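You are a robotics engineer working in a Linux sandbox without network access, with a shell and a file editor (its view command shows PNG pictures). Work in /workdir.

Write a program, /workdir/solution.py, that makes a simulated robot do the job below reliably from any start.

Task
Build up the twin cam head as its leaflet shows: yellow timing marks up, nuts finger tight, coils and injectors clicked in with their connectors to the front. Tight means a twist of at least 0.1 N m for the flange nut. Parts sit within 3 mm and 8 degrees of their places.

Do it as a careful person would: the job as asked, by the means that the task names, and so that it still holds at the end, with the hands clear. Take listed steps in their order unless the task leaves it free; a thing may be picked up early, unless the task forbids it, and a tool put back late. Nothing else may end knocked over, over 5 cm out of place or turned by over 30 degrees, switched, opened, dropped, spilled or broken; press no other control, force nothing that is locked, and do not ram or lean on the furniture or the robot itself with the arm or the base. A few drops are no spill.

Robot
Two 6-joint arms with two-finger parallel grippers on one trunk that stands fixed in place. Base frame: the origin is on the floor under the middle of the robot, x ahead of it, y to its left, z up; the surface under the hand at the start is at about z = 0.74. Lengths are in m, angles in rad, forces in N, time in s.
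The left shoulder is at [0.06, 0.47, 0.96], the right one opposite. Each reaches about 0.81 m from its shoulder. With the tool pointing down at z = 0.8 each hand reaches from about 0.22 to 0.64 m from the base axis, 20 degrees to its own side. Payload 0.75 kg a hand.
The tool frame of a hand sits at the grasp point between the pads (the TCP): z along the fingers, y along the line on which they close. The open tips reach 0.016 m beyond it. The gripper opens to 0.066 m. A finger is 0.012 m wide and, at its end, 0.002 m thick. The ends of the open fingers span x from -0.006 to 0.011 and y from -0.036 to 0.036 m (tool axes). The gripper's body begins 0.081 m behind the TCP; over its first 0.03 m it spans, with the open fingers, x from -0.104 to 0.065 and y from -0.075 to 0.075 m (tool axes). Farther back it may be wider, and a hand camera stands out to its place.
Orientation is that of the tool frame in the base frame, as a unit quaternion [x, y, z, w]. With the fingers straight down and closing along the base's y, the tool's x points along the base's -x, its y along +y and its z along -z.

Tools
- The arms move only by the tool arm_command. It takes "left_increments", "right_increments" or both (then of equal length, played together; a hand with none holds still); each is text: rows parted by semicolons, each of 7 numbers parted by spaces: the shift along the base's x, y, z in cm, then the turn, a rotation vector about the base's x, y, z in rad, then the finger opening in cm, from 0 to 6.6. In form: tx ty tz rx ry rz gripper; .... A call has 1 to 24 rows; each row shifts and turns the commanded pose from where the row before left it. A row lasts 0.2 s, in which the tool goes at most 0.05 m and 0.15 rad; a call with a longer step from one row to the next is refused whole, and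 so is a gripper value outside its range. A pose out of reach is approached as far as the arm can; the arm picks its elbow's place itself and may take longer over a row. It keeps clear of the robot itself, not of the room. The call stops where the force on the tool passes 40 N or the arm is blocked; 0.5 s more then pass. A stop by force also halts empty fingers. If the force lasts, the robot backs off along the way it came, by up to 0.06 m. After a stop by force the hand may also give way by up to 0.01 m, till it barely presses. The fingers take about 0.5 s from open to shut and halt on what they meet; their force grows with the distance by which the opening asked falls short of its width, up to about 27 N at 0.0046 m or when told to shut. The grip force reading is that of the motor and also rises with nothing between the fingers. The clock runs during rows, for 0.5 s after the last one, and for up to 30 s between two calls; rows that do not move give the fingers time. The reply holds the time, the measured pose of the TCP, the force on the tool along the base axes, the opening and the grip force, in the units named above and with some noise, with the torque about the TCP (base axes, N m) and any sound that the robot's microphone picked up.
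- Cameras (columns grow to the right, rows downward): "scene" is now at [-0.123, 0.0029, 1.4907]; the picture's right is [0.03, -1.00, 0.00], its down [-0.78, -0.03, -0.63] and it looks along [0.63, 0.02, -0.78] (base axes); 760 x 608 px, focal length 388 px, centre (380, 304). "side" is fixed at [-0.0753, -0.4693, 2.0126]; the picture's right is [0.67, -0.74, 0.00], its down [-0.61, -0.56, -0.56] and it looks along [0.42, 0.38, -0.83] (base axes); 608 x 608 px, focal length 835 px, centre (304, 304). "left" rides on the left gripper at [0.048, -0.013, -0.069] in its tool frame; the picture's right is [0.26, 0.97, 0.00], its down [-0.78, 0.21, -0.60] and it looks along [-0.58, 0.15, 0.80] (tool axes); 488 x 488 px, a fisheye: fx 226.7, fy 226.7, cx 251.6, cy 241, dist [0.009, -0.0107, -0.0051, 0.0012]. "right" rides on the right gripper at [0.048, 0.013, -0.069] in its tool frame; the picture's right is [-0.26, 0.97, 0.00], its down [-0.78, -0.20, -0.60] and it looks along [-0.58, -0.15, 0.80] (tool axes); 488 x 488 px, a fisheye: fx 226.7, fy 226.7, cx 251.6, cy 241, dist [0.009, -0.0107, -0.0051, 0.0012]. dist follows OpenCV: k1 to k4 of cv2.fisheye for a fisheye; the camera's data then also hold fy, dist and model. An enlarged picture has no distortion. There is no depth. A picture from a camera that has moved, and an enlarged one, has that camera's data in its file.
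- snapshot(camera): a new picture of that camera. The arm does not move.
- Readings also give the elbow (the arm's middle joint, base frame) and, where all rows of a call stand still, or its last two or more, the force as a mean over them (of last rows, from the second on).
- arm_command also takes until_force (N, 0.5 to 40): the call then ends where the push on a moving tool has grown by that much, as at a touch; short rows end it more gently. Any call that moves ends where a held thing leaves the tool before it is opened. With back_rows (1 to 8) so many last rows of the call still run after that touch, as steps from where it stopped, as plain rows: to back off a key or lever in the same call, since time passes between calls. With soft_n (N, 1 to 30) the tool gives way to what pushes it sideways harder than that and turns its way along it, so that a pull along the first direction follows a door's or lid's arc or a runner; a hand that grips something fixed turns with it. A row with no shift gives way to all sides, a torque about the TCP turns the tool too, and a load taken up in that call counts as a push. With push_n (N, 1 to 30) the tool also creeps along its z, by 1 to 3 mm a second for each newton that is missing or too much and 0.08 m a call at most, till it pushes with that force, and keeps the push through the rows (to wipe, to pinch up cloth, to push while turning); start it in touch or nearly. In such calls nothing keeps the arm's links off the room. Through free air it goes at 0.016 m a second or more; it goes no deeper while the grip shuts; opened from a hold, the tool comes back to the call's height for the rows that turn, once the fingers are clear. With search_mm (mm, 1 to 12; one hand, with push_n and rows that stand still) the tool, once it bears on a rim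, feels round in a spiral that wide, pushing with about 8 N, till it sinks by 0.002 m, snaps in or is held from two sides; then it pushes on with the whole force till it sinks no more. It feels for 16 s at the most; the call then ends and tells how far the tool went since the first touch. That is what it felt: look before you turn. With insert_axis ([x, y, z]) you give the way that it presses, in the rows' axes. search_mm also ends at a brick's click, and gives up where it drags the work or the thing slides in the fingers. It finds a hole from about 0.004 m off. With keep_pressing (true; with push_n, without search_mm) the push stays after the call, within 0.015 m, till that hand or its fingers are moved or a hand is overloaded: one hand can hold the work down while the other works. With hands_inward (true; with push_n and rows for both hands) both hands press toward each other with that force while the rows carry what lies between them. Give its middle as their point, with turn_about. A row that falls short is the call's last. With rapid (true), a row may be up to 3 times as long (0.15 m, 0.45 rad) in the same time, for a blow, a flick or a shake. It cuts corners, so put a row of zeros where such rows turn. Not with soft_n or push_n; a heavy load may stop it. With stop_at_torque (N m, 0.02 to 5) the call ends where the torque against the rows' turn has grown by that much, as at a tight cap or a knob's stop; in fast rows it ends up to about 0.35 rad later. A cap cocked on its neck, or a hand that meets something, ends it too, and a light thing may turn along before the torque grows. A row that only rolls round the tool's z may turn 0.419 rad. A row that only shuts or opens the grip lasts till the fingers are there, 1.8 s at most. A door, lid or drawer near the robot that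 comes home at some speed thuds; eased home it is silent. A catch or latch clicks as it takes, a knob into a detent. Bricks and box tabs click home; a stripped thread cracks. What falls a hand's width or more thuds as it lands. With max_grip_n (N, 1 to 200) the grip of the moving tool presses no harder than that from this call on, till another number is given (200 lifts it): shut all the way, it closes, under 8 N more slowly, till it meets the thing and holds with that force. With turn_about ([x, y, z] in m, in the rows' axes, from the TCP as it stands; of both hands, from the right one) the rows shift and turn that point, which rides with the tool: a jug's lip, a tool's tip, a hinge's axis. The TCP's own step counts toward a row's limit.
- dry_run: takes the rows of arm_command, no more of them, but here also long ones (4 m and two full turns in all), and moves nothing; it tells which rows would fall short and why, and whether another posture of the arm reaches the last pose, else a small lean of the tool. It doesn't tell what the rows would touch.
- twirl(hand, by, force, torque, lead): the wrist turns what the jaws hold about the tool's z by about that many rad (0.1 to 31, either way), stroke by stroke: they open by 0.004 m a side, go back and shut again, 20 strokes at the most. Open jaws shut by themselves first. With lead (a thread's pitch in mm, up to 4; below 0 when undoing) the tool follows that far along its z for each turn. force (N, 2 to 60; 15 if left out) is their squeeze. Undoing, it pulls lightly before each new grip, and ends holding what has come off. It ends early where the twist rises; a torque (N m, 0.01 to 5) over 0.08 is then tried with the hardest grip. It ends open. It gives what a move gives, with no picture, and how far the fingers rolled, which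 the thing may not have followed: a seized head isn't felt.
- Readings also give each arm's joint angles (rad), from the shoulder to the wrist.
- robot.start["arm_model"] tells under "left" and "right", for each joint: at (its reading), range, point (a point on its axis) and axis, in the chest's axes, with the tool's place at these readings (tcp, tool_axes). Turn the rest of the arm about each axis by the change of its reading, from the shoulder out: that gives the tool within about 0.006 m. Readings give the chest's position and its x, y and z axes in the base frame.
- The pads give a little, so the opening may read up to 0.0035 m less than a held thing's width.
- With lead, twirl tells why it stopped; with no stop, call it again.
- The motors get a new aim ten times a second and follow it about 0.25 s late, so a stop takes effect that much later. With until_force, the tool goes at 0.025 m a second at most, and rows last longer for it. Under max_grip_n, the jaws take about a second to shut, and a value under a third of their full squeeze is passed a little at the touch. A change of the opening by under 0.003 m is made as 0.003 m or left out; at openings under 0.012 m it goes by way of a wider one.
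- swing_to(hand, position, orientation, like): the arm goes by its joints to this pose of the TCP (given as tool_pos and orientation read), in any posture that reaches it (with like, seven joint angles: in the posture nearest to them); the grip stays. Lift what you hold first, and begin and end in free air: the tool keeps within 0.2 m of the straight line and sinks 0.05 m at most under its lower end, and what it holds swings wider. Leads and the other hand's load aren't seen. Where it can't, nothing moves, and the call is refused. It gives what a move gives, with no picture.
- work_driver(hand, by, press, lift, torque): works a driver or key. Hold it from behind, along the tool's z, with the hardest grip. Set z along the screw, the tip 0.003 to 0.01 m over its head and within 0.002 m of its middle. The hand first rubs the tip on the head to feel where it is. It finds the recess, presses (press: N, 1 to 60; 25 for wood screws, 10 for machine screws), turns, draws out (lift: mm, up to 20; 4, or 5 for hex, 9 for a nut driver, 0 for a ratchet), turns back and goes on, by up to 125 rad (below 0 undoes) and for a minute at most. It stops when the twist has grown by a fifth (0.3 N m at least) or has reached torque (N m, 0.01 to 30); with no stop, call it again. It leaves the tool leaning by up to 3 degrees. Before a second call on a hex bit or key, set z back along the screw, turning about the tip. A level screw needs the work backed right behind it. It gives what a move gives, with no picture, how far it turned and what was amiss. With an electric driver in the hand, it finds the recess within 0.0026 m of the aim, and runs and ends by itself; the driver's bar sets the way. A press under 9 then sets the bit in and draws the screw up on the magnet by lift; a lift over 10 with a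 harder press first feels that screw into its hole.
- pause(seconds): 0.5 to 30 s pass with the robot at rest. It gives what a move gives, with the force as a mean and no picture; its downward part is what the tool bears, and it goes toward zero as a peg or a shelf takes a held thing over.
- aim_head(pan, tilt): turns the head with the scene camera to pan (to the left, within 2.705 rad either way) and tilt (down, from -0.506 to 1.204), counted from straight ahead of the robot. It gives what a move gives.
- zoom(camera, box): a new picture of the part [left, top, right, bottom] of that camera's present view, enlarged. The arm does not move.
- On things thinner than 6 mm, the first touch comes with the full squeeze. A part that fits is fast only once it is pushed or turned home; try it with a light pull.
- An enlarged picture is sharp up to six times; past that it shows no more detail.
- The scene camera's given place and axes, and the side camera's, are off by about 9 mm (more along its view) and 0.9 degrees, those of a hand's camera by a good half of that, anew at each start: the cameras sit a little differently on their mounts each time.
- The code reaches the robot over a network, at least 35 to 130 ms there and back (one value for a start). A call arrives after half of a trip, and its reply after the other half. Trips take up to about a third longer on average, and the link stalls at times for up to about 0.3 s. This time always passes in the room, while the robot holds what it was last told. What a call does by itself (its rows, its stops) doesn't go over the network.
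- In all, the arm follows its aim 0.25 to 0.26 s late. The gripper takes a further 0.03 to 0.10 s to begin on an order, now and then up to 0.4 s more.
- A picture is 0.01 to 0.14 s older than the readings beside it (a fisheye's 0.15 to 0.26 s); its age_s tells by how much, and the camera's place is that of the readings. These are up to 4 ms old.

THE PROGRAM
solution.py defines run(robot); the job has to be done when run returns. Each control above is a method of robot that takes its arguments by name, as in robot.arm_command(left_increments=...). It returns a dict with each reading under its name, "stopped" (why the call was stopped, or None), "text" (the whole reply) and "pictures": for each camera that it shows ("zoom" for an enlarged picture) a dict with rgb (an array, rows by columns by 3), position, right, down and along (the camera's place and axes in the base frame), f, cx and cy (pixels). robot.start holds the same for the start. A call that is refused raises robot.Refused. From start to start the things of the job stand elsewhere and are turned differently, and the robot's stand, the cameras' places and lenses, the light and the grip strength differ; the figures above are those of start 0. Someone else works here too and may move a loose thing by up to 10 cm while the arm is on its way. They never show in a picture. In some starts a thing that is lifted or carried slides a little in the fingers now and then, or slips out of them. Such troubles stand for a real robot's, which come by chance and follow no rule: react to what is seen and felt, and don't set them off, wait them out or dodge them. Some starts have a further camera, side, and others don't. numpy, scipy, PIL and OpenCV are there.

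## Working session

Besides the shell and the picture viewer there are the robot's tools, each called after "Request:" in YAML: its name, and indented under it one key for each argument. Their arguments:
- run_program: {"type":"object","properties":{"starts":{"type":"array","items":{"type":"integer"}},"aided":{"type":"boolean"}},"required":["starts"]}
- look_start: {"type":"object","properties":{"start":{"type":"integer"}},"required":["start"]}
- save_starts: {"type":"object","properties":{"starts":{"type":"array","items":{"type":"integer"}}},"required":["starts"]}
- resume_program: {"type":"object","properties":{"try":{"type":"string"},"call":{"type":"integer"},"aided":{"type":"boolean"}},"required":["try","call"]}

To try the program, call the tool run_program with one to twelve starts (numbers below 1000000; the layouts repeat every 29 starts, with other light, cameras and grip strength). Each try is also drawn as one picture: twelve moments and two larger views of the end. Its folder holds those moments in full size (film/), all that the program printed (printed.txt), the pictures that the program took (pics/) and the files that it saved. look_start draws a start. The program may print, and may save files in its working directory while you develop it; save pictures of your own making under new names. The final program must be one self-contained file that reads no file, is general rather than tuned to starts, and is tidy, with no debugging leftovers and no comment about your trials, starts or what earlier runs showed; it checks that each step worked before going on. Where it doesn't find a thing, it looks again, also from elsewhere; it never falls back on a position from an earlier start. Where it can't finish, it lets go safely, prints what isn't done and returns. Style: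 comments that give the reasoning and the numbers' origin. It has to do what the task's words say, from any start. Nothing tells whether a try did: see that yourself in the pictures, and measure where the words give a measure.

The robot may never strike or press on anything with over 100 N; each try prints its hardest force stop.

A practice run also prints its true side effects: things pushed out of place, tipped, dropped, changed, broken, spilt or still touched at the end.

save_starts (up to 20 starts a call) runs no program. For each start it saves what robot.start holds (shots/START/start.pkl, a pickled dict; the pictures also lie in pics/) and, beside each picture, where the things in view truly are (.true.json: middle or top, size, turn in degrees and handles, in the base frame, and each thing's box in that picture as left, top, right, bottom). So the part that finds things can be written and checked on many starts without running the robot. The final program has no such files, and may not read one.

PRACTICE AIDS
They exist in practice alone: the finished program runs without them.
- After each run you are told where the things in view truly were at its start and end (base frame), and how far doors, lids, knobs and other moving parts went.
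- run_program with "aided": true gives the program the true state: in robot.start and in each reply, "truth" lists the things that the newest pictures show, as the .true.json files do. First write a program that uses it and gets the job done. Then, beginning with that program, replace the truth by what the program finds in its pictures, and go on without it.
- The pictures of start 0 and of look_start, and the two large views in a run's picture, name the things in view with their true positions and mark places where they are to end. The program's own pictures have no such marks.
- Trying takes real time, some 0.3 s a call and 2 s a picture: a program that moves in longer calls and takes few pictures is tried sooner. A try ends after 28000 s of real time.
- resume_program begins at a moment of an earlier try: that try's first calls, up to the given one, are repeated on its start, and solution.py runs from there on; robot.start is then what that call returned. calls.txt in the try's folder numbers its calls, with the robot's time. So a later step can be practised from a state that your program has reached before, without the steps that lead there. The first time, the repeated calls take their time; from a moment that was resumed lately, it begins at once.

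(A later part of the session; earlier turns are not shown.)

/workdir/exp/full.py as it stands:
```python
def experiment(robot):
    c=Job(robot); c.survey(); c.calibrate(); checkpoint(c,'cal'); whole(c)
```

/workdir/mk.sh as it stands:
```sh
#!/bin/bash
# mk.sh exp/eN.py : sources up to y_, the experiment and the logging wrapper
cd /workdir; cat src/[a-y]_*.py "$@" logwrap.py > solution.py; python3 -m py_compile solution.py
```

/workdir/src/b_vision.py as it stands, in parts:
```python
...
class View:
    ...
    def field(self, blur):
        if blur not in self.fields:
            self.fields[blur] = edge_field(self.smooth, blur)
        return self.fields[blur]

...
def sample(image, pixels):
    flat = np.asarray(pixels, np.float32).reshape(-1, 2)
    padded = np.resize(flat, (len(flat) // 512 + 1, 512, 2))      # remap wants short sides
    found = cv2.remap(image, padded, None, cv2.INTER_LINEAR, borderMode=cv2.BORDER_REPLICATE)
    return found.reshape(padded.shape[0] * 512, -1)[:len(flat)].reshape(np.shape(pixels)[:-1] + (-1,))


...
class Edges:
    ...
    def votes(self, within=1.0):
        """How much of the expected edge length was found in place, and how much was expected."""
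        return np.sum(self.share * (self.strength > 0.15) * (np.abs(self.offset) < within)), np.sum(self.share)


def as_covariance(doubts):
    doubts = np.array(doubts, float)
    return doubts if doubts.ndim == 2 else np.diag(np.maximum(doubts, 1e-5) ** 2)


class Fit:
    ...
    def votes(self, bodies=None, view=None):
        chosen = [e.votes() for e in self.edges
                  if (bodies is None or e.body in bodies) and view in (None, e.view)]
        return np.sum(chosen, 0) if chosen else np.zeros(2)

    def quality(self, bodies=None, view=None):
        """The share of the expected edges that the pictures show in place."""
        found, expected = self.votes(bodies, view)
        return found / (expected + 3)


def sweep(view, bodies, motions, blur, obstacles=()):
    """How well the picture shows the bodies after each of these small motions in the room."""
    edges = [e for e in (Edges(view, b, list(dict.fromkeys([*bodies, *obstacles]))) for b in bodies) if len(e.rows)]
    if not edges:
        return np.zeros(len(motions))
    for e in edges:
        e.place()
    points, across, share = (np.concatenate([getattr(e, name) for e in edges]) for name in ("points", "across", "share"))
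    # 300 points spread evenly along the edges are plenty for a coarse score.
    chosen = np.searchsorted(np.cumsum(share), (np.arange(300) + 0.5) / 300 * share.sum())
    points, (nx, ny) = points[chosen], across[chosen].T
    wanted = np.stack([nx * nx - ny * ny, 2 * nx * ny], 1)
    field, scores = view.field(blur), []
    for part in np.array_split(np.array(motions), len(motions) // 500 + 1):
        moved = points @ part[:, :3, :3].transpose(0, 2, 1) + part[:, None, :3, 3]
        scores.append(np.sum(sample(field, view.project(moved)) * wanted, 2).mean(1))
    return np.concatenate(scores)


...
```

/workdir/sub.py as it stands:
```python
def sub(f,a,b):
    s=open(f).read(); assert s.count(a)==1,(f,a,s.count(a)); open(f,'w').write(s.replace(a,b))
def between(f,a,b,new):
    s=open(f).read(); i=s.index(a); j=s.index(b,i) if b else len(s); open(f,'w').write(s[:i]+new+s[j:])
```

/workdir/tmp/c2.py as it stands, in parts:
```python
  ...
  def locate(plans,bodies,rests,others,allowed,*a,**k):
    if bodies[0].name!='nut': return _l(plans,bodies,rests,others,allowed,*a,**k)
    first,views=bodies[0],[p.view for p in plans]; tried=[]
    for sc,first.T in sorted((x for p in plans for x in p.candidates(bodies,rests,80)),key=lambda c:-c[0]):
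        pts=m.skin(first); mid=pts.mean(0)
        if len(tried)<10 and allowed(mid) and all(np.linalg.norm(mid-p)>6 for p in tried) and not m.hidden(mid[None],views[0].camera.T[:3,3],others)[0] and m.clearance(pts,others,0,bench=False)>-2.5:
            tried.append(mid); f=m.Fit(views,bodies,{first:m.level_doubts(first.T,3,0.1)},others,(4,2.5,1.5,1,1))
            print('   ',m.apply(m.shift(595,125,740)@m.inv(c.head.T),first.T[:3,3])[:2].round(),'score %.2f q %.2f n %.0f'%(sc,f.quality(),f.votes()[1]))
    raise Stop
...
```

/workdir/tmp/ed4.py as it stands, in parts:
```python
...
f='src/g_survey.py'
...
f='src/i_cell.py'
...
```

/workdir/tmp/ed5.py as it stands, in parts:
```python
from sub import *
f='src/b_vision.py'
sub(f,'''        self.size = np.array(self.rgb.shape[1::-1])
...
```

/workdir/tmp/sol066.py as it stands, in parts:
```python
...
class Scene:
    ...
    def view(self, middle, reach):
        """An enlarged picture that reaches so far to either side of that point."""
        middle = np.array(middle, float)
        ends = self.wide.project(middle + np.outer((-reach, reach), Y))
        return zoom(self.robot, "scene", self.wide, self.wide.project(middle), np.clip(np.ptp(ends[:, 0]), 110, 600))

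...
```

View /workdir/tmp/a.png

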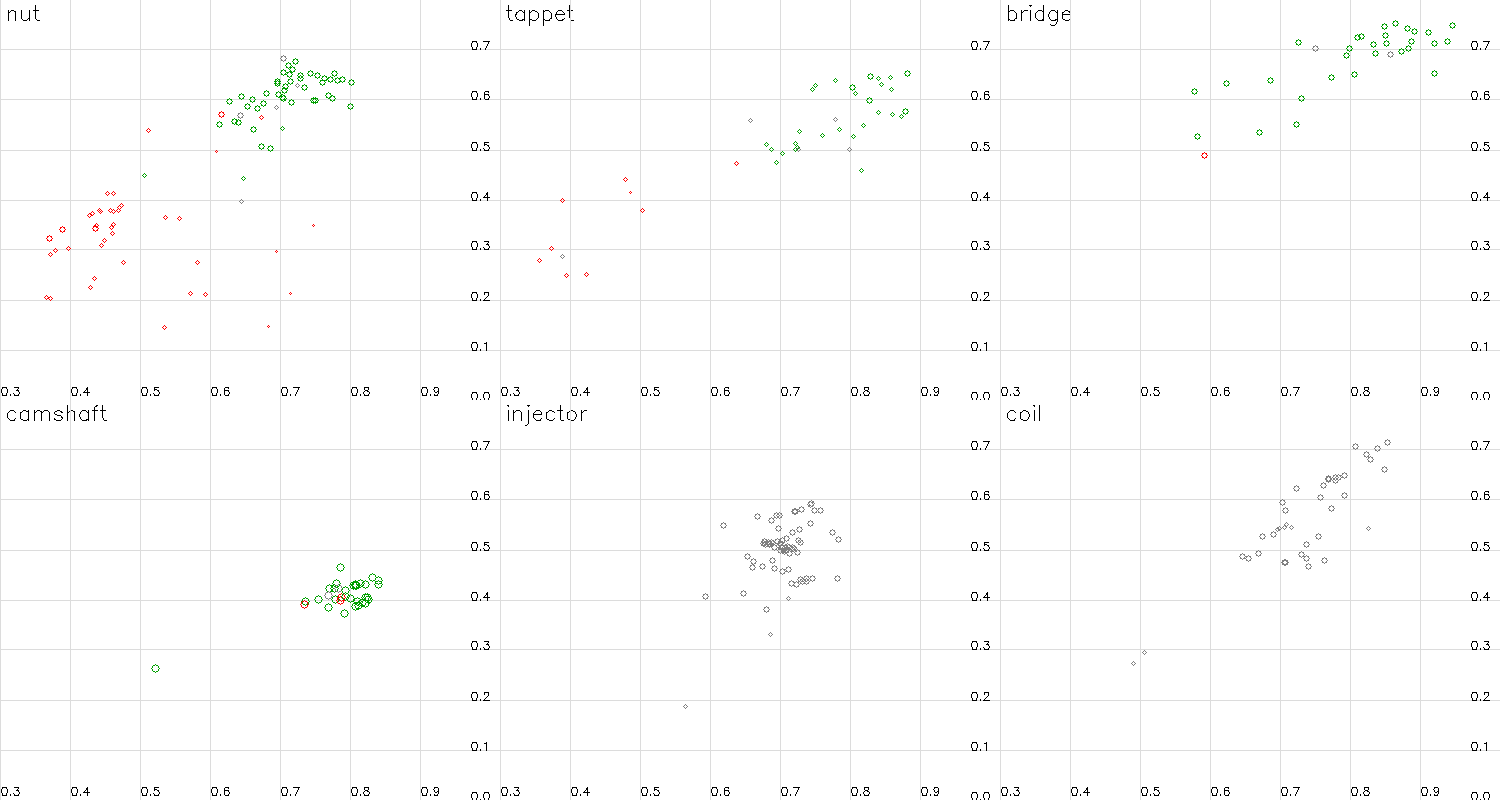

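```bash
cd /workdir && python3 - <<'EOF'
from sub import *
sub('src/b_vision.py',"""        return np.sum(self.share * (self.strength > 0.15) * (np.abs(self.offset) < within)), np.sum(self.share)
""","""        return np.sum(self.share * (self.strength > 0.15) * (np.abs(self.offset) < within)), np.sum(self.share)

    @property
    def directions(self):
        \"\"\"As in an edge field.\"\"\"
        nx, ny = self.across.T
        return np.stack([nx * nx - ny * ny, 2 * nx * ny], 1)
""")
sub('src/b_vision.py',"""        return found / (expected + 3)
""","""        return found / (expected + 3)

    def clarity(self):
        \"\"\"How well the pictures' edges run along the expected ones.  Fine clutter, such as the leaflet's
        drawings, has an edge near every point, but in any direction.\"\"\"
        agreed = sum(e.share @ np.sum(sample(e.view.field(1), e.pixels) * e.directions, 1) for e in self.edges)
        return agreed / (self.votes()[1] + 3)
""")
sub('src/b_vision.py',"""    points, across, share = (np.concatenate([getattr(e, name) for e in edges]) for name in ("points", "across", "share"))""",
"""    points, wanted, share = (np.concatenate([getattr(e, name) for e in edges]) for name in ("points", "directions", "share"))""")
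sub('src/b_vision.py',"""    points, (nx, ny) = points[chosen], across[chosen].T
    wanted = np.stack([nx * nx - ny * ny, 2 * nx * ny], 1)
""","""    points, wanted = points[chosen], wanted[chosen]
""")
sub('tmp/c2.py',"'score %.2f q %.2f n %.0f'%(sc,f.quality(),f.votes()[1]))","'s %.2f q %.2f c %.2f'%(sc,f.quality(),f.clarity()),end='\\n' if len(tried)%4==0 else '')")
sub('tmp/c2.py',"len(tried)<10","len(tried)<8")
EOF
./mk.sh exp/base.py exp/full.py; python3 tmp/c2.py $(cd runs; ls -d 066_*)
```

```text
066_start101
    [ 541. -338.] s 0.48 q 0.60 c 0.43    [ 520. -194.] s 0.47 q 0.66 c 0.46    [ 441. -265.] s 0.47 q 0.65 c 0.43    [ 435. -214.] s 0.46 q 0.73 c 0.51
    [676. -79.] s 0.37 q 0.35 c 0.16    [516. 290.] s 0.33 q 0.38 c 0.23    [485. 130.] s 0.29 q 0.30 c 0.24    [626. -25.] s 0.28 q 0.21 c 0.11
066_start116
    [ 384. -308.] s 0.46 q 0.68 c 0.51    [ 452. -298.] s 0.46 q 0.71 c 0.49    [ 435. -250.] s 0.45 q 0.71 c 0.50    [ 499. -233.] s 0.40 q 0.59 c 0.42
    [626. 508.] s 0.26 q 0.25 c 0.18    [ 695. -266.] s 0.25 q 0.49 c 0.18    [710. 433.] s 0.25 q 0.13 c 0.09    [708. 366.] s 0.24 q 0.25 c 0.09
066_start117
    [ 543. -244.] s 0.45 q 0.67 c 0.47    [ 541. -297.] s 0.45 q 0.65 c 0.47    [ 370. -286.] s 0.43 q 0.68 c 0.47    [ 621. -343.] s 0.42 q 0.64 c 0.42
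    [752. 465.] s 0.30 q 0.30 c 0.07    [728. 456.] s 0.29 q 0.34 c 0.16    [603. -81.] s 0.28 q 0.32 c 0.20    [755. 402.] s 0.27 q 0.64 c 0.21
066_start118
    [ 390. -300.] s 0.49 q 0.74 c 0.53    [ 455. -239.] s 0.47 q 0.80 c 0.54    [ 411. -247.] s 0.45 q 0.77 c 0.54    [ 508. -202.] s 0.45 q 0.78 c 0.50
    [485. 129.] s 0.27 q 0.32 c 0.24    [707. 365.] s 0.24 q 0.29 c 0.07    [707. 430.] s 0.23 q 0.26 c 0.08    [ 466. -244.] s 0.23 q 0.30 c 0.20
066_start119
    [ 471. -276.] s 0.49 q 0.70 c 0.49    [ 494. -320.] s 0.47 q 0.61 c 0.42    [ 559. -287.] s 0.45 q 0.59 c 0.43    [ 561. -177.] s 0.42 q 0.58 c 0.41
    [677. -80.] s 0.37 q 0.45 c 0.20    [515. 290.] s 0.33 q 0.30 c 0.19    [711.   1.] s 0.32 q 0.47 c 0.19    [726.  -0.] s 0.28 q 0.34 c 0.15
066_start34
    [ 502. -220.] s 0.44 q 0.69 c 0.44    [ 507. -340.] s 0.44 q 0.51 c 0.41    [ 553. -219.] s 0.44 q 0.72 c 0.50    [ 410. -129.] s 0.43 q 0.66 c 0.47
    [676. -79.] s 0.36 q 0.41 c 0.18    [ 564. -225.] s 0.27 q 0.37 c 0.20    [712. 369.] s 0.24 q 0.20 c 0.05    [712. 434.] s 0.24 q 0.14 c 0.07
066_start89
    [ 509. -202.] s 0.50 q 0.81 c 0.55    [ 391. -300.] s 0.46 q 0.73 c 0.54    [ 411. -247.] s 0.45 q 0.81 c 0.56    [ 455. -238.] s 0.44 q 0.74 c 0.51
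    [676. -80.] s 0.34 q 0.40 c 0.13    [ 661. -116.] s 0.29 q 0.30 c 0.10    [626. 508.] s 0.26 q 0.25 c 0.18    [ 601. -293.] s 0.25 q 0.40 c 0.14
066_start90
    [ 562. -177.] s 0.52 q 0.71 c 0.51    [ 560. -288.] s 0.50 q 0.72 c 0.47    [ 471. -276.] s 0.49 q 0.69 c 0.51    [ 495. -322.] s 0.45 q 0.72 c 0.44
    [676. -79.] s 0.38 q 0.49 c 0.19    [711.   1.] s 0.34 q 0.46 c 0.19    [723.   2.] s 0.31 q 0.41 c 0.13    [733.  -0.] s 0.31 q 0.49 c 0.16
066_start93
    [ 409. -252.] s 0.50 q 0.68 c 0.49    [ 558. -325.] s 0.46 q 0.60 c 0.44    [ 552. -243.] s 0.45 q 0.65 c 0.46    [ 508. -204.] s 0.44 q 0.74 c 0.50
    [676. -80.] s 0.40 q 0.43 c 0.19    [620. -78.] s 0.30 q 0.30 c 0.14    [626. 508.] s 0.29 q 0.25 c 0.21    [ 399. -249.] s 0.28 q 0.37 c 0.16
```

```bash
cd /workdir && df -h . | tail -1 && wc -l src/*.py && cat src/g_survey.py
```

```text
/dev/vda        252G   37G   45G  46% /
    92 src/a_geom.py
   375 src/b_vision.py
   199 src/c_shapes.py
    58 src/d_kin.py
   422 src/e_arm.py
    61 src/f_look.py
   107 src/g_plan.py
   122 src/g_survey.py
    85 src/g_tumble.py
   215 src/h_parts.py
   453 src/i_cell.py
   327 src/j_job.py
    18 src/z_run.py
  2534 total


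# ---------------------------------------------------------------- finding things on the bench

class Plan:
    """A view redrawn from straight above, on level planes at any height, as a field of edge directions."""

    def __init__(self, view, middle, reach, step):
        self.view, self.middle, self.step = view, np.array([*middle[:2], 0.0]), step
        self.size = cv2.getOptimalDFTSize(int(2 * reach / step))
        line = (np.arange(self.size) - self.size // 2) * step
        self.points = self.middle + np.dstack([*np.meshgrid(line, line), np.zeros((self.size, self.size))])
        pixel = np.linalg.norm(self.middle + BENCH * Z - view.camera.world[:3, 3]) / view.f
        self.image = cv2.GaussianBlur(view.smooth, (0, 0), max(0.3, 0.35 * step / pixel))
        self.spectra = {}

    def spectrum(self, level):
        if level not in self.spectra:
            pixels = self.view.project(self.points + level * Z)
            field = edge_field(sample(self.image, pixels), 0.9)
            self.spectra[level] = fft2((field[..., 0] + 1j * field[..., 1]) * self.view.contains(pixels))
        return self.spectra[level]

    def scores(self, bodies):
        """How well the bodies, which stand at the plan's middle, show at each of its points.  An edge
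        is drawn into the nearest of a few levels, so that perspective holds all over the plan."""
        eye, layer = self.view.camera.world[:3, 3], 6 * self.step
        edges = [Edges(self.view, body, bodies) for body in bodies]
        points, directions = (np.vstack(part) for part in zip(*[edge_points(e.body, self.view, e.rows) for e in edges]))
        levels = BENCH + layer * np.round((points[:, 2:] - BENCH) / layer)
        flat, ahead = (eye + (p - eye) * (levels - eye[2]) / (p[:, 2:] - eye[2]) for p in (points, points + directions))
        across = (ahead - flat) @ (-1j, 1, 0)
        weights = np.concatenate([e.rows[:, 6] for e in edges]) * across ** 2 / np.maximum(np.abs(across), 1e-6)
        cells = np.round((flat - self.middle)[:, 1::-1] / self.step).astype(int) % self.size
        total = 0
        for level in np.unique(levels):
            stencil, chosen = np.zeros((self.size, self.size), np.complex64), levels[:, 0] == level
            np.add.at(stencil, tuple(cells[chosen].T), weights[chosen])
            total = total + self.spectrum(level) * np.conj(fft2(stencil))
        return ifft2(total).real / np.abs(weights).sum()

    def candidates(self, bodies, rests, count):
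        """The likeliest poses of the first body, which the others ride on, with their scores.
        `rests` are the ways that it may stand, as poses on the bench under the origin."""
        scores = []
        for rest in rests:
            bodies[0].T = shift(*self.middle) @ rest
            scores.append(self.scores(bodies))
        best, which = np.max(scores, 0), np.argmax(scores, 0)
        peaks = np.argwhere(best == cv2.dilate(best, np.ones((7, 7), np.uint8)))
        peaks = sorted(map(tuple, peaks), key=lambda cell: -best[cell])[:count]
        return [(best[cell], shift(*self.points[cell]) @ rests[which[cell]]) for cell in peaks]


def standing(step, period=360, rest=shift(z=BENCH)):
    """A pose on the bench, turned in steps of so many degrees; those that face the robot come first."""
    return [turn(angle * DEG * Z) @ rest for angle in sorted(np.arange(-period / 2, period / 2, step), key=abs)]


def level_doubts(T, across, round, up=0.01, tilt=0.0):
    """The doubts, in its own axes, of a thing at T that mainly slides and turns on the bench."""
    axes, tilt = block_diag(T[:3, :3], T[:3, :3]), max(tilt, 0.002 * up)
    return axes.T @ as_covariance([across, across, up, tilt, tilt, round]) @ axes


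def locate(plans, bodies, rests, others, allowed, count=5, up=0.01):
    """Put the first body, which the others ride on, where the plans' views show them best, and tell how well.
    Places inside or behind other things are passed over."""
    first, views = bodies[0], [plan.view for plan in plans]
    tried, best = [], (0.0, first.T)
    for _, first.T in sorted((c for plan in plans for c in plan.candidates(bodies, rests, 16 * count)), key=lambda c: -c[0]):
        points = skin(first)
        middle = points.mean(0)
        if (len(tried) < count and allowed(middle) and all(np.linalg.norm(middle - p) > 6 for p in tried)
                and not hidden(middle[None], views[0].camera.T[:3, 3], others)[0] and clearance(points, others, 0, bench=False) > -2.5):
            tried.append(middle)
            search = (7, 5, 3, 2, 1.5, 1, 1) if up > 5 else (4, 2.5, 1.5, 1, 1)
            quality = Fit(views, bodies, {first: level_doubts(first.T, max(3, up), 0.1, up)}, others, search).quality()
            best = max(best, (quality, first.T), key=lambda trial: trial[0])
    first.T = best[1]
    return best[0]


class Scene:
    """The head's camera.  Its given place is some mm and a degree off, till the kit has put that right."""

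    DOUBTS = [9, 9, 12] + [0.9 * DEG] * 3

    def __init__(self, robot, pan, tilt, higher):
        self.robot = robot
        robot.aim_head(pan=pan, tilt=tilt)
        picture = robot.snapshot(camera="scene")["pictures"]["scene"]
        self.given = camera_pose(picture)
        self.camera = Body("scene camera", shift(z=higher) @ self.given)
        self.wide = View(picture, self.camera)

    def view(self, middle, reach):
        """An enlarged picture that reaches so far to either side of that point."""
        middle = np.array(middle, float)
        ends = self.wide.project(middle + np.outer((-reach, reach), Y))
        return zoom(self.robot, "scene", self.wide, self.wide.project(middle), np.clip(np.ptp(ends[:, 0]), 110, 600))

    def tiles(self):
        """Three pictures of all the bench that the hands reach, with the points that they are centred on."""
        return [(self.view((520, y, BENCH + 30), 300), (520, y)) for y in (380, 0, -380)]

    def overview(self):
        """All that bench in one view, of two pictures side by side."""
        middle = self.wide.project(np.array((480, 70, BENCH))).round()
        left, right = (zoom(self.robot, "scene", self.wide, middle + (side, 0), 250) for side in (-125, 125))
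        log('   seam', left.centre, right.centre, left.f, right.f, left.size)
        return View({"rgb": np.hstack([left.rgb, right.rgb]), "f": left.f, "cx": left.centre[0], "cy": left.centre[1]}, self.camera)

    def level(self, views, fixtures, bodies):
        """Correct the camera, and the fixtures with it, so that these stand flat on the bench."""
        for fixture in fixtures:
            flat = pose((*fixture.T[:2, 3], BENCH), rot(yaw_of(fixture.T) * Z))
            if len(fixtures) == 1:
                self.camera.T = flat @ inv(fixture.T) @ self.camera.T
            fixture.T = flat
        free = {self.camera: self.DOUBTS} | dict.fromkeys(fixtures, [30, 30, 0, 0, 0, 0.1])
        return Fit(views, bodies, free, doubts=(7, 5, 3, 2, 1.5, 1, 1), ties={self.camera: self.given}).quality()
```

```bash
cd /workdir && cat src/b_vision.py src/g_tumble.py
```

```text
# ---------------------------------------------------------------- shapes and their fit to pictures

class Shape:
    """What a camera sees of a rigid thing: points on its sharp edges, points on the axes of
    its round faces (whose outline depends on the view) and convex solids that hide edges."""

    def __init__(self, spacing=3.0):
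        self.spacing = spacing
        self.rows = []      # point, direction, length that it stands for, radius of a round face
        self.solids = []    # per solid: outward normals and offsets, middle, radius
        self.corners = []   # of all the solids

    def line(self, a, b, radius=0.0):
        a, b = np.array(a, float), np.array(b, float)
        length = np.linalg.norm(b - a)
        n = max(2, int(round(length / self.spacing)))
        for s in (np.arange(n) + 0.5) / n:
            for r in ((radius, -radius) if radius else (0.0,)):
                self.rows.append(np.r_[a + s * (b - a), unit(b - a), length / n, r])

    def outline(self, corners, closed=True):
        corners = list(corners)
        for a, b in zip(corners, corners[1:] + corners[:closed]):
            self.line(a, b)

    def circle(self, middle, radius, axis=Z, arc=(0, 2 * np.pi)):
        u, v = plane_axes(axis)
        span = arc[1] - arc[0]
        n = max(int(span * 2.5), int(round(span * radius / self.spacing)), 2)
        for a in arc[0] + span * (np.arange(n) + 0.5) / n:
            self.rows.append(np.r_[middle + radius * (np.cos(a) * u + np.sin(a) * v),
                                   np.cos(a) * v - np.sin(a) * u, span * radius / n, 0])

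    def solid(self, ring_a, ring_b):
        """The convex body between two rings of corners, a little shrunk so that it doesn't
        hide its own visible edges."""
        a, b = np.array(ring_a, float), np.array(ring_b, float)
        corners = np.vstack([a, b])
        middle = corners.mean(0)
        self.corners.extend(corners)
        normals = unit(np.vstack([np.cross(np.roll(a, -1, 0) - a, b - a),
                                  np.cross(a[1] - a[0], a[2] - a[0]), np.cross(b[1] - b[0], b[2] - b[0])]))
        normals *= np.sign(np.sum(normals * (np.vstack([a, a[0], b[0]]) - middle), 1))[:, None]
        self.solids.append((normals, (corners @ normals.T).max(0) - 0.3, middle,
                            np.linalg.norm(corners - middle, axis=1).max()))

    def prism(self, ring, along, edges=True):
        ring = np.array(ring, float)
        self.solid(ring, ring + along)
        if edges:
            self.outline(ring)
            self.outline(ring + along)
            for p in ring:
                self.line(p, p + along)

    def box(self, xs, ys, zs, edges=True):
        self.prism(rectangle(xs, ys, zs[0]), Z * (zs[1] - zs[0]), edges)

    def slab(self, xs, ys, zs, corner):
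        """A box whose upright edges are rounded: only the rim of its top is sharp."""
        for side in (0, 1):
            self.line((xs[side], ys[0] + corner, zs[1]), (xs[side], ys[1] - corner, zs[1]))
            self.line((xs[0] + corner, ys[side], zs[1]), (xs[1] - corner, ys[side], zs[1]))
        self.box(xs, ys, zs, edges=False)

    def rod(self, a, b, radius, rims=(True, True), sides=True):
        a, b = np.array(a, float), np.array(b, float)
        axis = unit(b - a)
        self.prism(polygon(a, radius, 10, axis), b - a, edges=False)
        if sides:
            self.line(a, b, radius)
        for end, wanted in zip((a, b), rims):
            if wanted:
                self.circle(end, radius, axis)

    def done(self):
        self.rows = np.array(self.rows).reshape(-1, 8)
        return self


def plane_axes(axis):
    u = unit(np.cross(Y if abs(axis[1]) < 0.9 else Z, axis))
    return u, np.cross(axis, u)


def polygon(middle, radius, sides, axis=Z, start=0.0):
    u, v = plane_axes(axis)
    angles = start + 2 * np.pi * np.arange(sides)[:, None] / sides
    return middle + radius * (np.cos(angles) * u + np.sin(angles) * v)


def rectangle(xs, ys, z):
    return np.array([(xs[0], ys[0], z), (xs[1], ys[0], z), (xs[1], ys[1], z), (xs[0], ys[1], z)], float)


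class Body:
    """A rigid thing, a hand or a camera, placed in its parent (or in the room)."""

    def __init__(self, name, T, shape=None, parent=None):
        self.name, self.T, self.shape, self.parent = name, T, shape, parent

    @property
    def world(self):
        return self.T if self.parent is None else self.parent.world @ self.T

    def rides_on(self, other):
        return self is other or (self.parent is not None and self.parent.rides_on(other))

    def attach(self, parent):
        world = self.world
        self.parent, self.T = parent, world if parent is None else inv(parent.world) @ world


class View:
    """One picture, with the body of the camera that took it (x right, y down, z ahead)."""

    def __init__(self, picture, camera):
        self.camera = camera
        self.rgb = np.asarray(picture["rgb"])
        self.f, self.centre = picture["f"], np.array([picture["cx"], picture["cy"]], float)
        self.dist = np.array(picture["dist"]) if picture.get("model") == "fisheye" else None
        self.size = np.array(self.rgb.shape[1::-1])
        self.fields = {}

    @cached_property
    def smooth(self):
        return cv2.GaussianBlur(self.rgb.astype(np.float32), (0, 0), 0.7)

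    def field(self, blur):
        if blur not in self.fields:
            self.fields[blur] = edge_field(self.smooth, blur)
        return self.fields[blur]

    def bent(self, angle):
        return angle * (1 + sum(k * angle ** (2 * i + 2) for i, k in enumerate(self.dist)))

    def project(self, points):
        p = apply(inv(self.camera.world), points)
        if self.dist is None:
            flat = p[..., :2] / np.maximum(p[..., 2:], 1e-3)
        else:
            off = np.maximum(np.linalg.norm(p[..., :2], axis=-1, keepdims=True), 1e-9)
            flat = p[..., :2] / off * self.bent(np.minimum(np.arctan2(off, p[..., 2:]), 1.5))
        return self.centre + self.f * flat - 0.5    # the given centre counts from the picture's corner

    def rays(self, pixels):
        flat = (np.asarray(pixels, float) + 0.5 - self.centre) / self.f
        ahead = np.ones(flat.shape[:-1] + (1,))
        if self.dist is not None:
            angle = seen = np.linalg.norm(flat, axis=-1, keepdims=True)
            for _ in range(6):
                angle = angle + seen - self.bent(angle)
            flat, ahead = unit(flat) * np.sin(angle), np.cos(angle)
        return unit(np.concatenate([flat, ahead], -1)) @ self.camera.world[:3, :3].T

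    def on_level(self, pixels, z):
        """Where these pixels' rays meet the level plane at that height."""
        eye, rays = self.camera.world[:3, 3], self.rays(pixels)
        return eye + rays * (z - eye[2]) / np.minimum(rays[..., 2:], -1e-3)

    def contains(self, pixels, margin=3):
        inside = np.all((pixels > margin) & (pixels < self.size - 1 - margin), -1)
        if self.dist is not None:       # the fisheye's picture is round
            inside &= np.linalg.norm(pixels - self.centre, axis=-1) < 0.49 * self.size[0] - margin
        return inside

    def colours(self, pixels):
        return sample(self.smooth, pixels)


def edge_field(image, blur):
    """Each pixel's edge direction as (cos, sin) of twice its angle, so that clutter sums to zero."""
    gx, gy = (cv2.Sobel(image, cv2.CV_32F, *order) / 8 for order in ((1, 0), (0, 1)))
    field = np.dstack([np.mean(gx * gx - gy * gy, 2), np.mean(2 * gx * gy, 2)])
    return cv2.GaussianBlur(field / (np.mean(gx * gx + gy * gy, 2, keepdims=True) + 30), (0, 0), blur)


def sample(image, pixels):
    flat = np.asarray(pixels, np.float32).reshape(-1, 2)
    padded = np.resize(flat, (len(flat) // 512 + 1, 512, 2))      # remap wants short sides
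    found = cv2.remap(image, padded, None, cv2.INTER_LINEAR, borderMode=cv2.BORDER_REPLICATE)
    return found.reshape(padded.shape[0] * 512, -1)[:len(flat)].reshape(np.shape(pixels)[:-1] + (-1,))


def hidden(points, eye, bodies):
    """Which of these points some solid hides from the eye."""
    result = np.zeros(len(points), bool)
    for body in bodies:
        back = inv(body.world)
        start, local = apply(back, eye), apply(back, points)
        way = local - start
        towards = unit(way)
        for normals, offsets, middle, radius in body.shape.solids:
            miss = np.sum((middle - start) ** 2) - (towards @ (middle - start)) ** 2
            near = np.flatnonzero((miss < radius ** 2) & ~result)
            if len(near):
                rate = way[near] @ normals.T
                cross = (offsets - normals @ start) / np.where(np.abs(rate) < 1e-9, 1e-9, rate)
                enter = np.maximum(np.where(rate < 0, cross, 0).max(1), 0)
                leave = np.minimum(np.where(rate < 0, 1, cross).min(1), 1)
                result[near] = enter < leave
    return result


def edge_points(body, view, rows):
    """The edge points of these rows of a shape, and their directions, in the room."""
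    T = body.world
    points, directions = apply(T, rows[:, :3]), rows[:, 3:6] @ T[:3, :3].T
    if rows[:, 7].any():        # a round face's outline lies where the line of sight grazes it
        to_eye = view.camera.world[:3, 3] - points
        to_eye -= directions * np.sum(to_eye * directions, 1, keepdims=True)
        radius = rows[:, 7:8]
        sine = np.clip(radius / np.maximum(np.linalg.norm(to_eye, axis=1, keepdims=True), 1e-6), -1, 1)
        points = points + radius * (sine * unit(to_eye) + np.sqrt(1 - sine ** 2) * np.cross(directions, unit(to_eye)))
    return points, directions


class Edges:
    """The edges of one body that one view should show, and where the picture has them."""

    def __init__(self, view, body, obstacles):
        self.view, self.body = view, body
        points, _ = edge_points(body, view, body.shape.rows)
        self.index = np.flatnonzero(view.contains(view.project(points)))
        self.index = self.index[~hidden(points[self.index], view.camera.world[:3, 3], obstacles)]
        self.rows = body.shape.rows[self.index]

    def place(self):
        self.points, directions = edge_points(self.body, self.view, self.rows)
        self.pixels = self.view.project(self.points)
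        step = (self.view.project(self.points + 0.1 * directions) - self.pixels) / 0.1
        self.along = unit(step)
        self.across = self.along[:, ::-1] * (1, -1)
        # Points less than 5 px apart tell the same, so they share one vote.
        self.share = np.minimum(np.linalg.norm(step, axis=1) * self.rows[:, 6] / 5, 1)

    def contrast(self, reach):
        """The change of colour across each edge, at whole pixels out to the reach."""
        steps = np.arange(-reach - 1, reach + 2)[None, :, None, None]
        sides = np.array([-1.5, 0, 1.5])[None, None, :, None]
        spots = self.pixels[:, None, None] + steps * self.across[:, None, None] + sides * self.along[:, None, None]
        profile = self.view.colours(spots).mean(2)
        return np.linalg.norm(profile[:, 2:] - profile[:, :-2], axis=2) / np.sqrt(3)

    def match(self, doubt):
        """Pair each point with the picture's clearest edge within about `doubt` pixels."""
        self.place()
        reach = int(2 * doubt) + 2
        c = self.contrast(reach)
        left, mid, right = c[:, :-2], c[:, 1:-1], c[:, 2:]
        offsets = np.arange(1 - reach, reach) + 0.5 * (left - right) / np.minimum(left - 2 * mid + right, -1e-6)
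        strength = np.where((mid >= left) & (mid > right), np.clip((mid - 4) / 20, 0, 1), 0)   # grain reaches 4
        merit = strength * np.exp(-0.5 * np.minimum((offsets / doubt) ** 2, 50))
        best = (np.arange(len(c)), merit.argmax(1))
        self.offset = np.where(strength[best] > 0, offsets[best], 0)
        self.strength = strength[best]
        self.target = self.pixels + self.offset[:, None] * self.across

    def votes(self, within=1.0):
        """How much of the expected edge length was found in place, and how much was expected."""
        return np.sum(self.share * (self.strength > 0.15) * (np.abs(self.offset) < within)), np.sum(self.share)

    @property
    def directions(self):
        """As in an edge field."""
        nx, ny = self.across.T
        return np.stack([nx * nx - ny * ny, 2 * nx * ny], 1)


def as_covariance(doubts):
    doubts = np.array(doubts, float)
    return doubts if doubts.ndim == 2 else np.diag(np.maximum(doubts, 1e-5) ** 2)


class Fit:
    """Moves the free bodies till the edges of the seen bodies lie on those in the pictures.

    `free` maps a body to its six doubts (shifts along and turns about its own axes) or to their
    covariance, which also tie it to where it was believed to be.  `doubts` is the narrowing
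    search in pixels.  With `seen` None, `views` maps each view to the bodies that it shows."""

    def __init__(self, views, seen, free, obstacles=(), doubts=(6, 4, 2.5, 1.5, 1, 1), ties=None):
        self.free = {body: np.linalg.inv(as_covariance(d)) for body, d in free.items()}
        self.ties = {body: body.T.copy() for body in free} | (ties or {})
        shown = views if seen is None else dict.fromkeys(views, seen)
        for i, doubt in enumerate(doubts):
            if i in (0, len(doubts) // 2):
                self.edges = [Edges(view, body, dict.fromkeys([*bodies, *obstacles]))
                              for view, bodies in shown.items() for body in bodies]
                self.edges = [e for e in self.edges if len(e.rows)]
            for e in self.edges:
                e.match(doubt)
            for _ in range(2 if free else 0):
                self.step(doubt)
        for e in self.edges:
            e.match(1.0)

    def step(self, doubt):
        bodies = list(self.free)
        normal = block_diag(*self.free.values())
        pull = normal @ np.concatenate([to_six(inv(b.T) @ self.ties[b]) for b in bodies])
        for e in self.edges:
            points, _ = edge_points(e.body, e.view, e.rows)
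            pixels = e.view.project(points)
            slope = np.stack([np.sum((e.view.project(points + 0.05 * axis) - pixels) * e.across, 1) / 0.05
                              for axis in np.eye(3)], 1)
            miss = np.sum((e.target - pixels) * e.across, 1)
            # An edge's points err together, hence a whole pixel of noise for each.
            weight = e.share * e.strength / (1 + (miss / (0.6 * doubt)) ** 2) / max(1.0, 0.5 * doubt) ** 2
            J = np.zeros((len(points), 6 * len(bodies)))
            for k, b in enumerate(bodies):
                sign = int(e.body.rides_on(b)) - int(e.view.camera.rides_on(b))
                if sign:
                    T = b.world
                    J[:, 6 * k:6 * k + 3] = sign * slope @ T[:3, :3]
                    J[:, 6 * k + 3:6 * k + 6] = sign * np.cross(points - T[:3, 3], slope) @ T[:3, :3]
            normal += J.T @ (J * weight[:, None])
            pull += J.T @ (weight * miss)
        covariance = np.linalg.inv(normal)
        change = covariance @ pull
        self.covariance = {b: covariance[6 * k:6 * k + 6, 6 * k:6 * k + 6] for k, b in enumerate(bodies)}
        for k, b in enumerate(bodies):
            b.T = b.T @ from_six(change[6 * k:6 * k + 6])

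    def votes(self, bodies=None, view=None):
        chosen = [e.votes() for e in self.edges
                  if (bodies is None or e.body in bodies) and view in (None, e.view)]
        return np.sum(chosen, 0) if chosen else np.zeros(2)

    def quality(self, bodies=None, view=None):
        """The share of the expected edges that the pictures show in place."""
        found, expected = self.votes(bodies, view)
        return found / (expected + 3)

    def clarity(self):
        """How well the pictures' edges run along the expected ones.  Fine clutter, such as the leaflet's
        drawings, has an edge near every point, but in any direction."""
        agreed = sum(e.share @ np.sum(sample(e.view.field(1), e.pixels) * e.directions, 1) for e in self.edges)
        return agreed / (self.votes()[1] + 3)


def sweep(view, bodies, motions, blur, obstacles=()):
    """How well the picture shows the bodies after each of these small motions in the room."""
    edges = [e for e in (Edges(view, b, list(dict.fromkeys([*bodies, *obstacles]))) for b in bodies) if len(e.rows)]
    if not edges:
        return np.zeros(len(motions))
    for e in edges:
        e.place()
    points, wanted, share = (np.concatenate([getattr(e, name) for e in edges]) for name in ("points", "directions", "share"))
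    # 300 points spread evenly along the edges are plenty for a coarse score.
    chosen = np.searchsorted(np.cumsum(share), (np.arange(300) + 0.5) / 300 * share.sum())
    points, wanted = points[chosen], wanted[chosen]
    field, scores = view.field(blur), []
    for part in np.array_split(np.array(motions), len(motions) // 500 + 1):
        moved = points @ part[:, :3, :3].transpose(0, 2, 1) + part[:, None, :3, 3]
        scores.append(np.sum(sample(field, view.project(moved)) * wanted, 2).mean(1))
    return np.concatenate(scores)


def cast_about(views, bodies, mover, doubts, obstacles=(), blurs=(5, 3, 2), tries=2000):
    """Put a body or a camera's carrier in the best of many poses within its doubts.  Each round
    searches more narrowly round the winner of the last."""
    root = np.linalg.cholesky(as_covariance(doubts))
    random = np.random.default_rng(tries)
    for k, blur in enumerate(blurs):
        steps = random.normal(size=(tries >> k, 6)) @ root.T * 0.4 ** k
        steps[0] = 0
        changes = np.tile(np.eye(4), (len(steps), 1, 1))
        changes[:, :3, :3], changes[:, :3, 3] = rot(steps[:, 3:]), steps[:, :3]
        motions = mover.world @ changes @ inv(mover.world)
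        if views[0].camera.rides_on(mover):
            motions = np.linalg.inv(motions)
        mover.T = mover.T @ changes[np.argmax(sum(sweep(view, bodies, motions, blur, obstacles) for view in views))]


# ---------------------------------------------------------------- finding what has fallen or been moved

class Change:
    """How strongly edges have come or gone between two overviews.  Grain and soft shadows stay under 20."""

    def __init__(self, earlier, latest):
        fine, coarse = (cv2.GaussianBlur(np.float32(latest.rgb) - earlier.rgb, (0, 0), blur) for blur in (1.05, 3))
        self.view, self.strength = latest, cv2.GaussianBlur(np.linalg.norm(fine - coarse, axis=2), (0, 0), 2)

    def at(self, points):
        return sample(self.strength, self.view.project(points))[..., 0]

    def patches(self):
        """The middle pixel of each patch of change, and its half width in mm."""
        mask = cv2.morphologyEx((self.strength > 10).astype(np.uint8), cv2.MORPH_CLOSE, np.ones((5, 5)))
        _, labels, boxes, _ = cv2.connectedComponentsWithStats(mask)
        for k, (left, top, width, height, area) in enumerate(boxes):
            if k and area > 90 and self.strength[labels == k].max() > 20:
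                corners = np.array([(left, top), (left + width, top + height)])
                yield corners.mean(0), np.ptp(self.view.on_level(corners, BENCH + 30), axis=0).max() / 2


def draw_to(points, eye, heights):
    """The points drawn along their lines of sight to these heights."""
    return eye + (points - eye) * (np.expand_dims(heights, -1) - eye[2]) / (points[..., 2:] - eye[2])


def agreed_poses(views, part, middle, loose, others, count):
    """The poses of a part that all the views together speak for most.  Its middle lies within `loose` of the
    first view's line of sight through that point, up to its own size nearer."""
    step, eyes = np.clip(part.reach / 18, 1.2, 3), [view.camera.T[:3, 3] for view in views]
    views, shape = part.sketch(views)
    plans = [Plan(view, middle, loose + part.reach + part.rise, step) for view in views]
    level = plans[0].points[np.linalg.norm((plans[0].points - middle)[..., :2], axis=2) < loose] + middle[2] * Z
    spots = np.array([draw_to(level, eyes[0], middle[2] + rise) for rise in np.arange(-9, part.rise + 4, 1.5 * step)])
    gap = np.array([gaps(layer, others, 60) for layer in spots])
    spots = spots[(gap > -2) & (gap < part.rise)]
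    cells = [(draw_to(spots, eye, middle[2]) - middle)[:, :2] / step + plans[0].size // 2 for eye in eyes]
    found = []
    for attitude in part.attitudes() if len(spots) else []:
        part.T = shift(*middle) @ attitude @ shift(*-part.middle)
        score = sum(sample(plan.scores([Body("", part.T, shape)]).astype(np.float32), at)[:, 0] for plan, at in zip(plans, cells))
        score *= spots[:, 2] - middle[2] + apply(part.T, part.shape.corners)[:, 2].min() > BENCH - 4
        found.append((score.max(), spots[score.argmax()], attitude))
    chosen = []
    for _, spot, attitude in sorted(found, key=lambda option: -option[0]):
        part.T = shift(*spot) @ attitude @ shift(*-part.middle)
        ends = spot + np.outer((-1, 1), apply(attitude, part.reach * part.axis))
        if len(chosen) < count and all(np.abs(ends - e).max() > 5 + part.reach / 10 for e in chosen) and not part.collides(others):
            chosen.append(ends)
            yield part.T


Trial = namedtuple("Trial", "quality evidence T")


def recognise(views, part, middle, loose, others):
    """The best pose near this point for a part that may lie any way up.  Its rolls look much alike; the
    evidence grows with the edges' length too, and so tells the side with more to see from the plain one."""
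    def fitted(T, search):
        part.T = T
        if search:
            cast_about(views, [part], part, doubts, near, blurs=(6, 4), tries=800)
        fit = Fit(views, [part], {part: 2 * doubts} | dict.fromkeys(cameras, (1, 1, 1, 0, 0, 0)), near, (5, 3, 1.5, 1, 1))
        for camera, place in cameras.items():
            camera.T = place
        # The few edges of a mostly hidden thing are too easily found in anything else, and nothing hangs in the air.
        bare = sum(len(e.rows) for e in fit.edges) / max(sum(len(Edges(view, part, [part]).rows) for view in views), 1)
        quality = fit.quality() * min(1, 0.5 + bare) * (1 if clearance(skin(part), near) < 5 else 0.6) * (not part.collides(near))
        return Trial(quality, quality * fit.votes()[0] * 0.8 ** sum(not part.agrees(view) for view in views), part.T)

    cameras = {view.camera: view.camera.T for view in views}
    near = [b for b in others if np.linalg.norm(b.T[:3, 3] - middle) < 250 + loose + part.reach]
    doubts = np.r_[1.5, 1.5, 1.5, np.full(3, min(0.1, 2 / part.reach)) + 0.05 * part.axis]
    trials = [fitted(T, True) for T in list(agreed_poses(views, part, middle, loose, near, 8))]
    log('   trials', ' '.join('%.2f' % t.quality for t in trials))
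    best = Trial(0, 0, part.T)
    for trial in sorted(trials, key=lambda trial: -trial.quality)[:3]:
        if trial.quality > max(0.35, best.quality - 0.12):
            for T, search in [(trial.T @ S, False) for S in part.rolls[1:]] + [(None, True)]:
                trial = max(trial, fitted(trial.T if T is None else T, search), key=lambda trial: trial.evidence)
            best = max(best, trial, key=lambda trial: trial.quality * trial.evidence)
    return best
```

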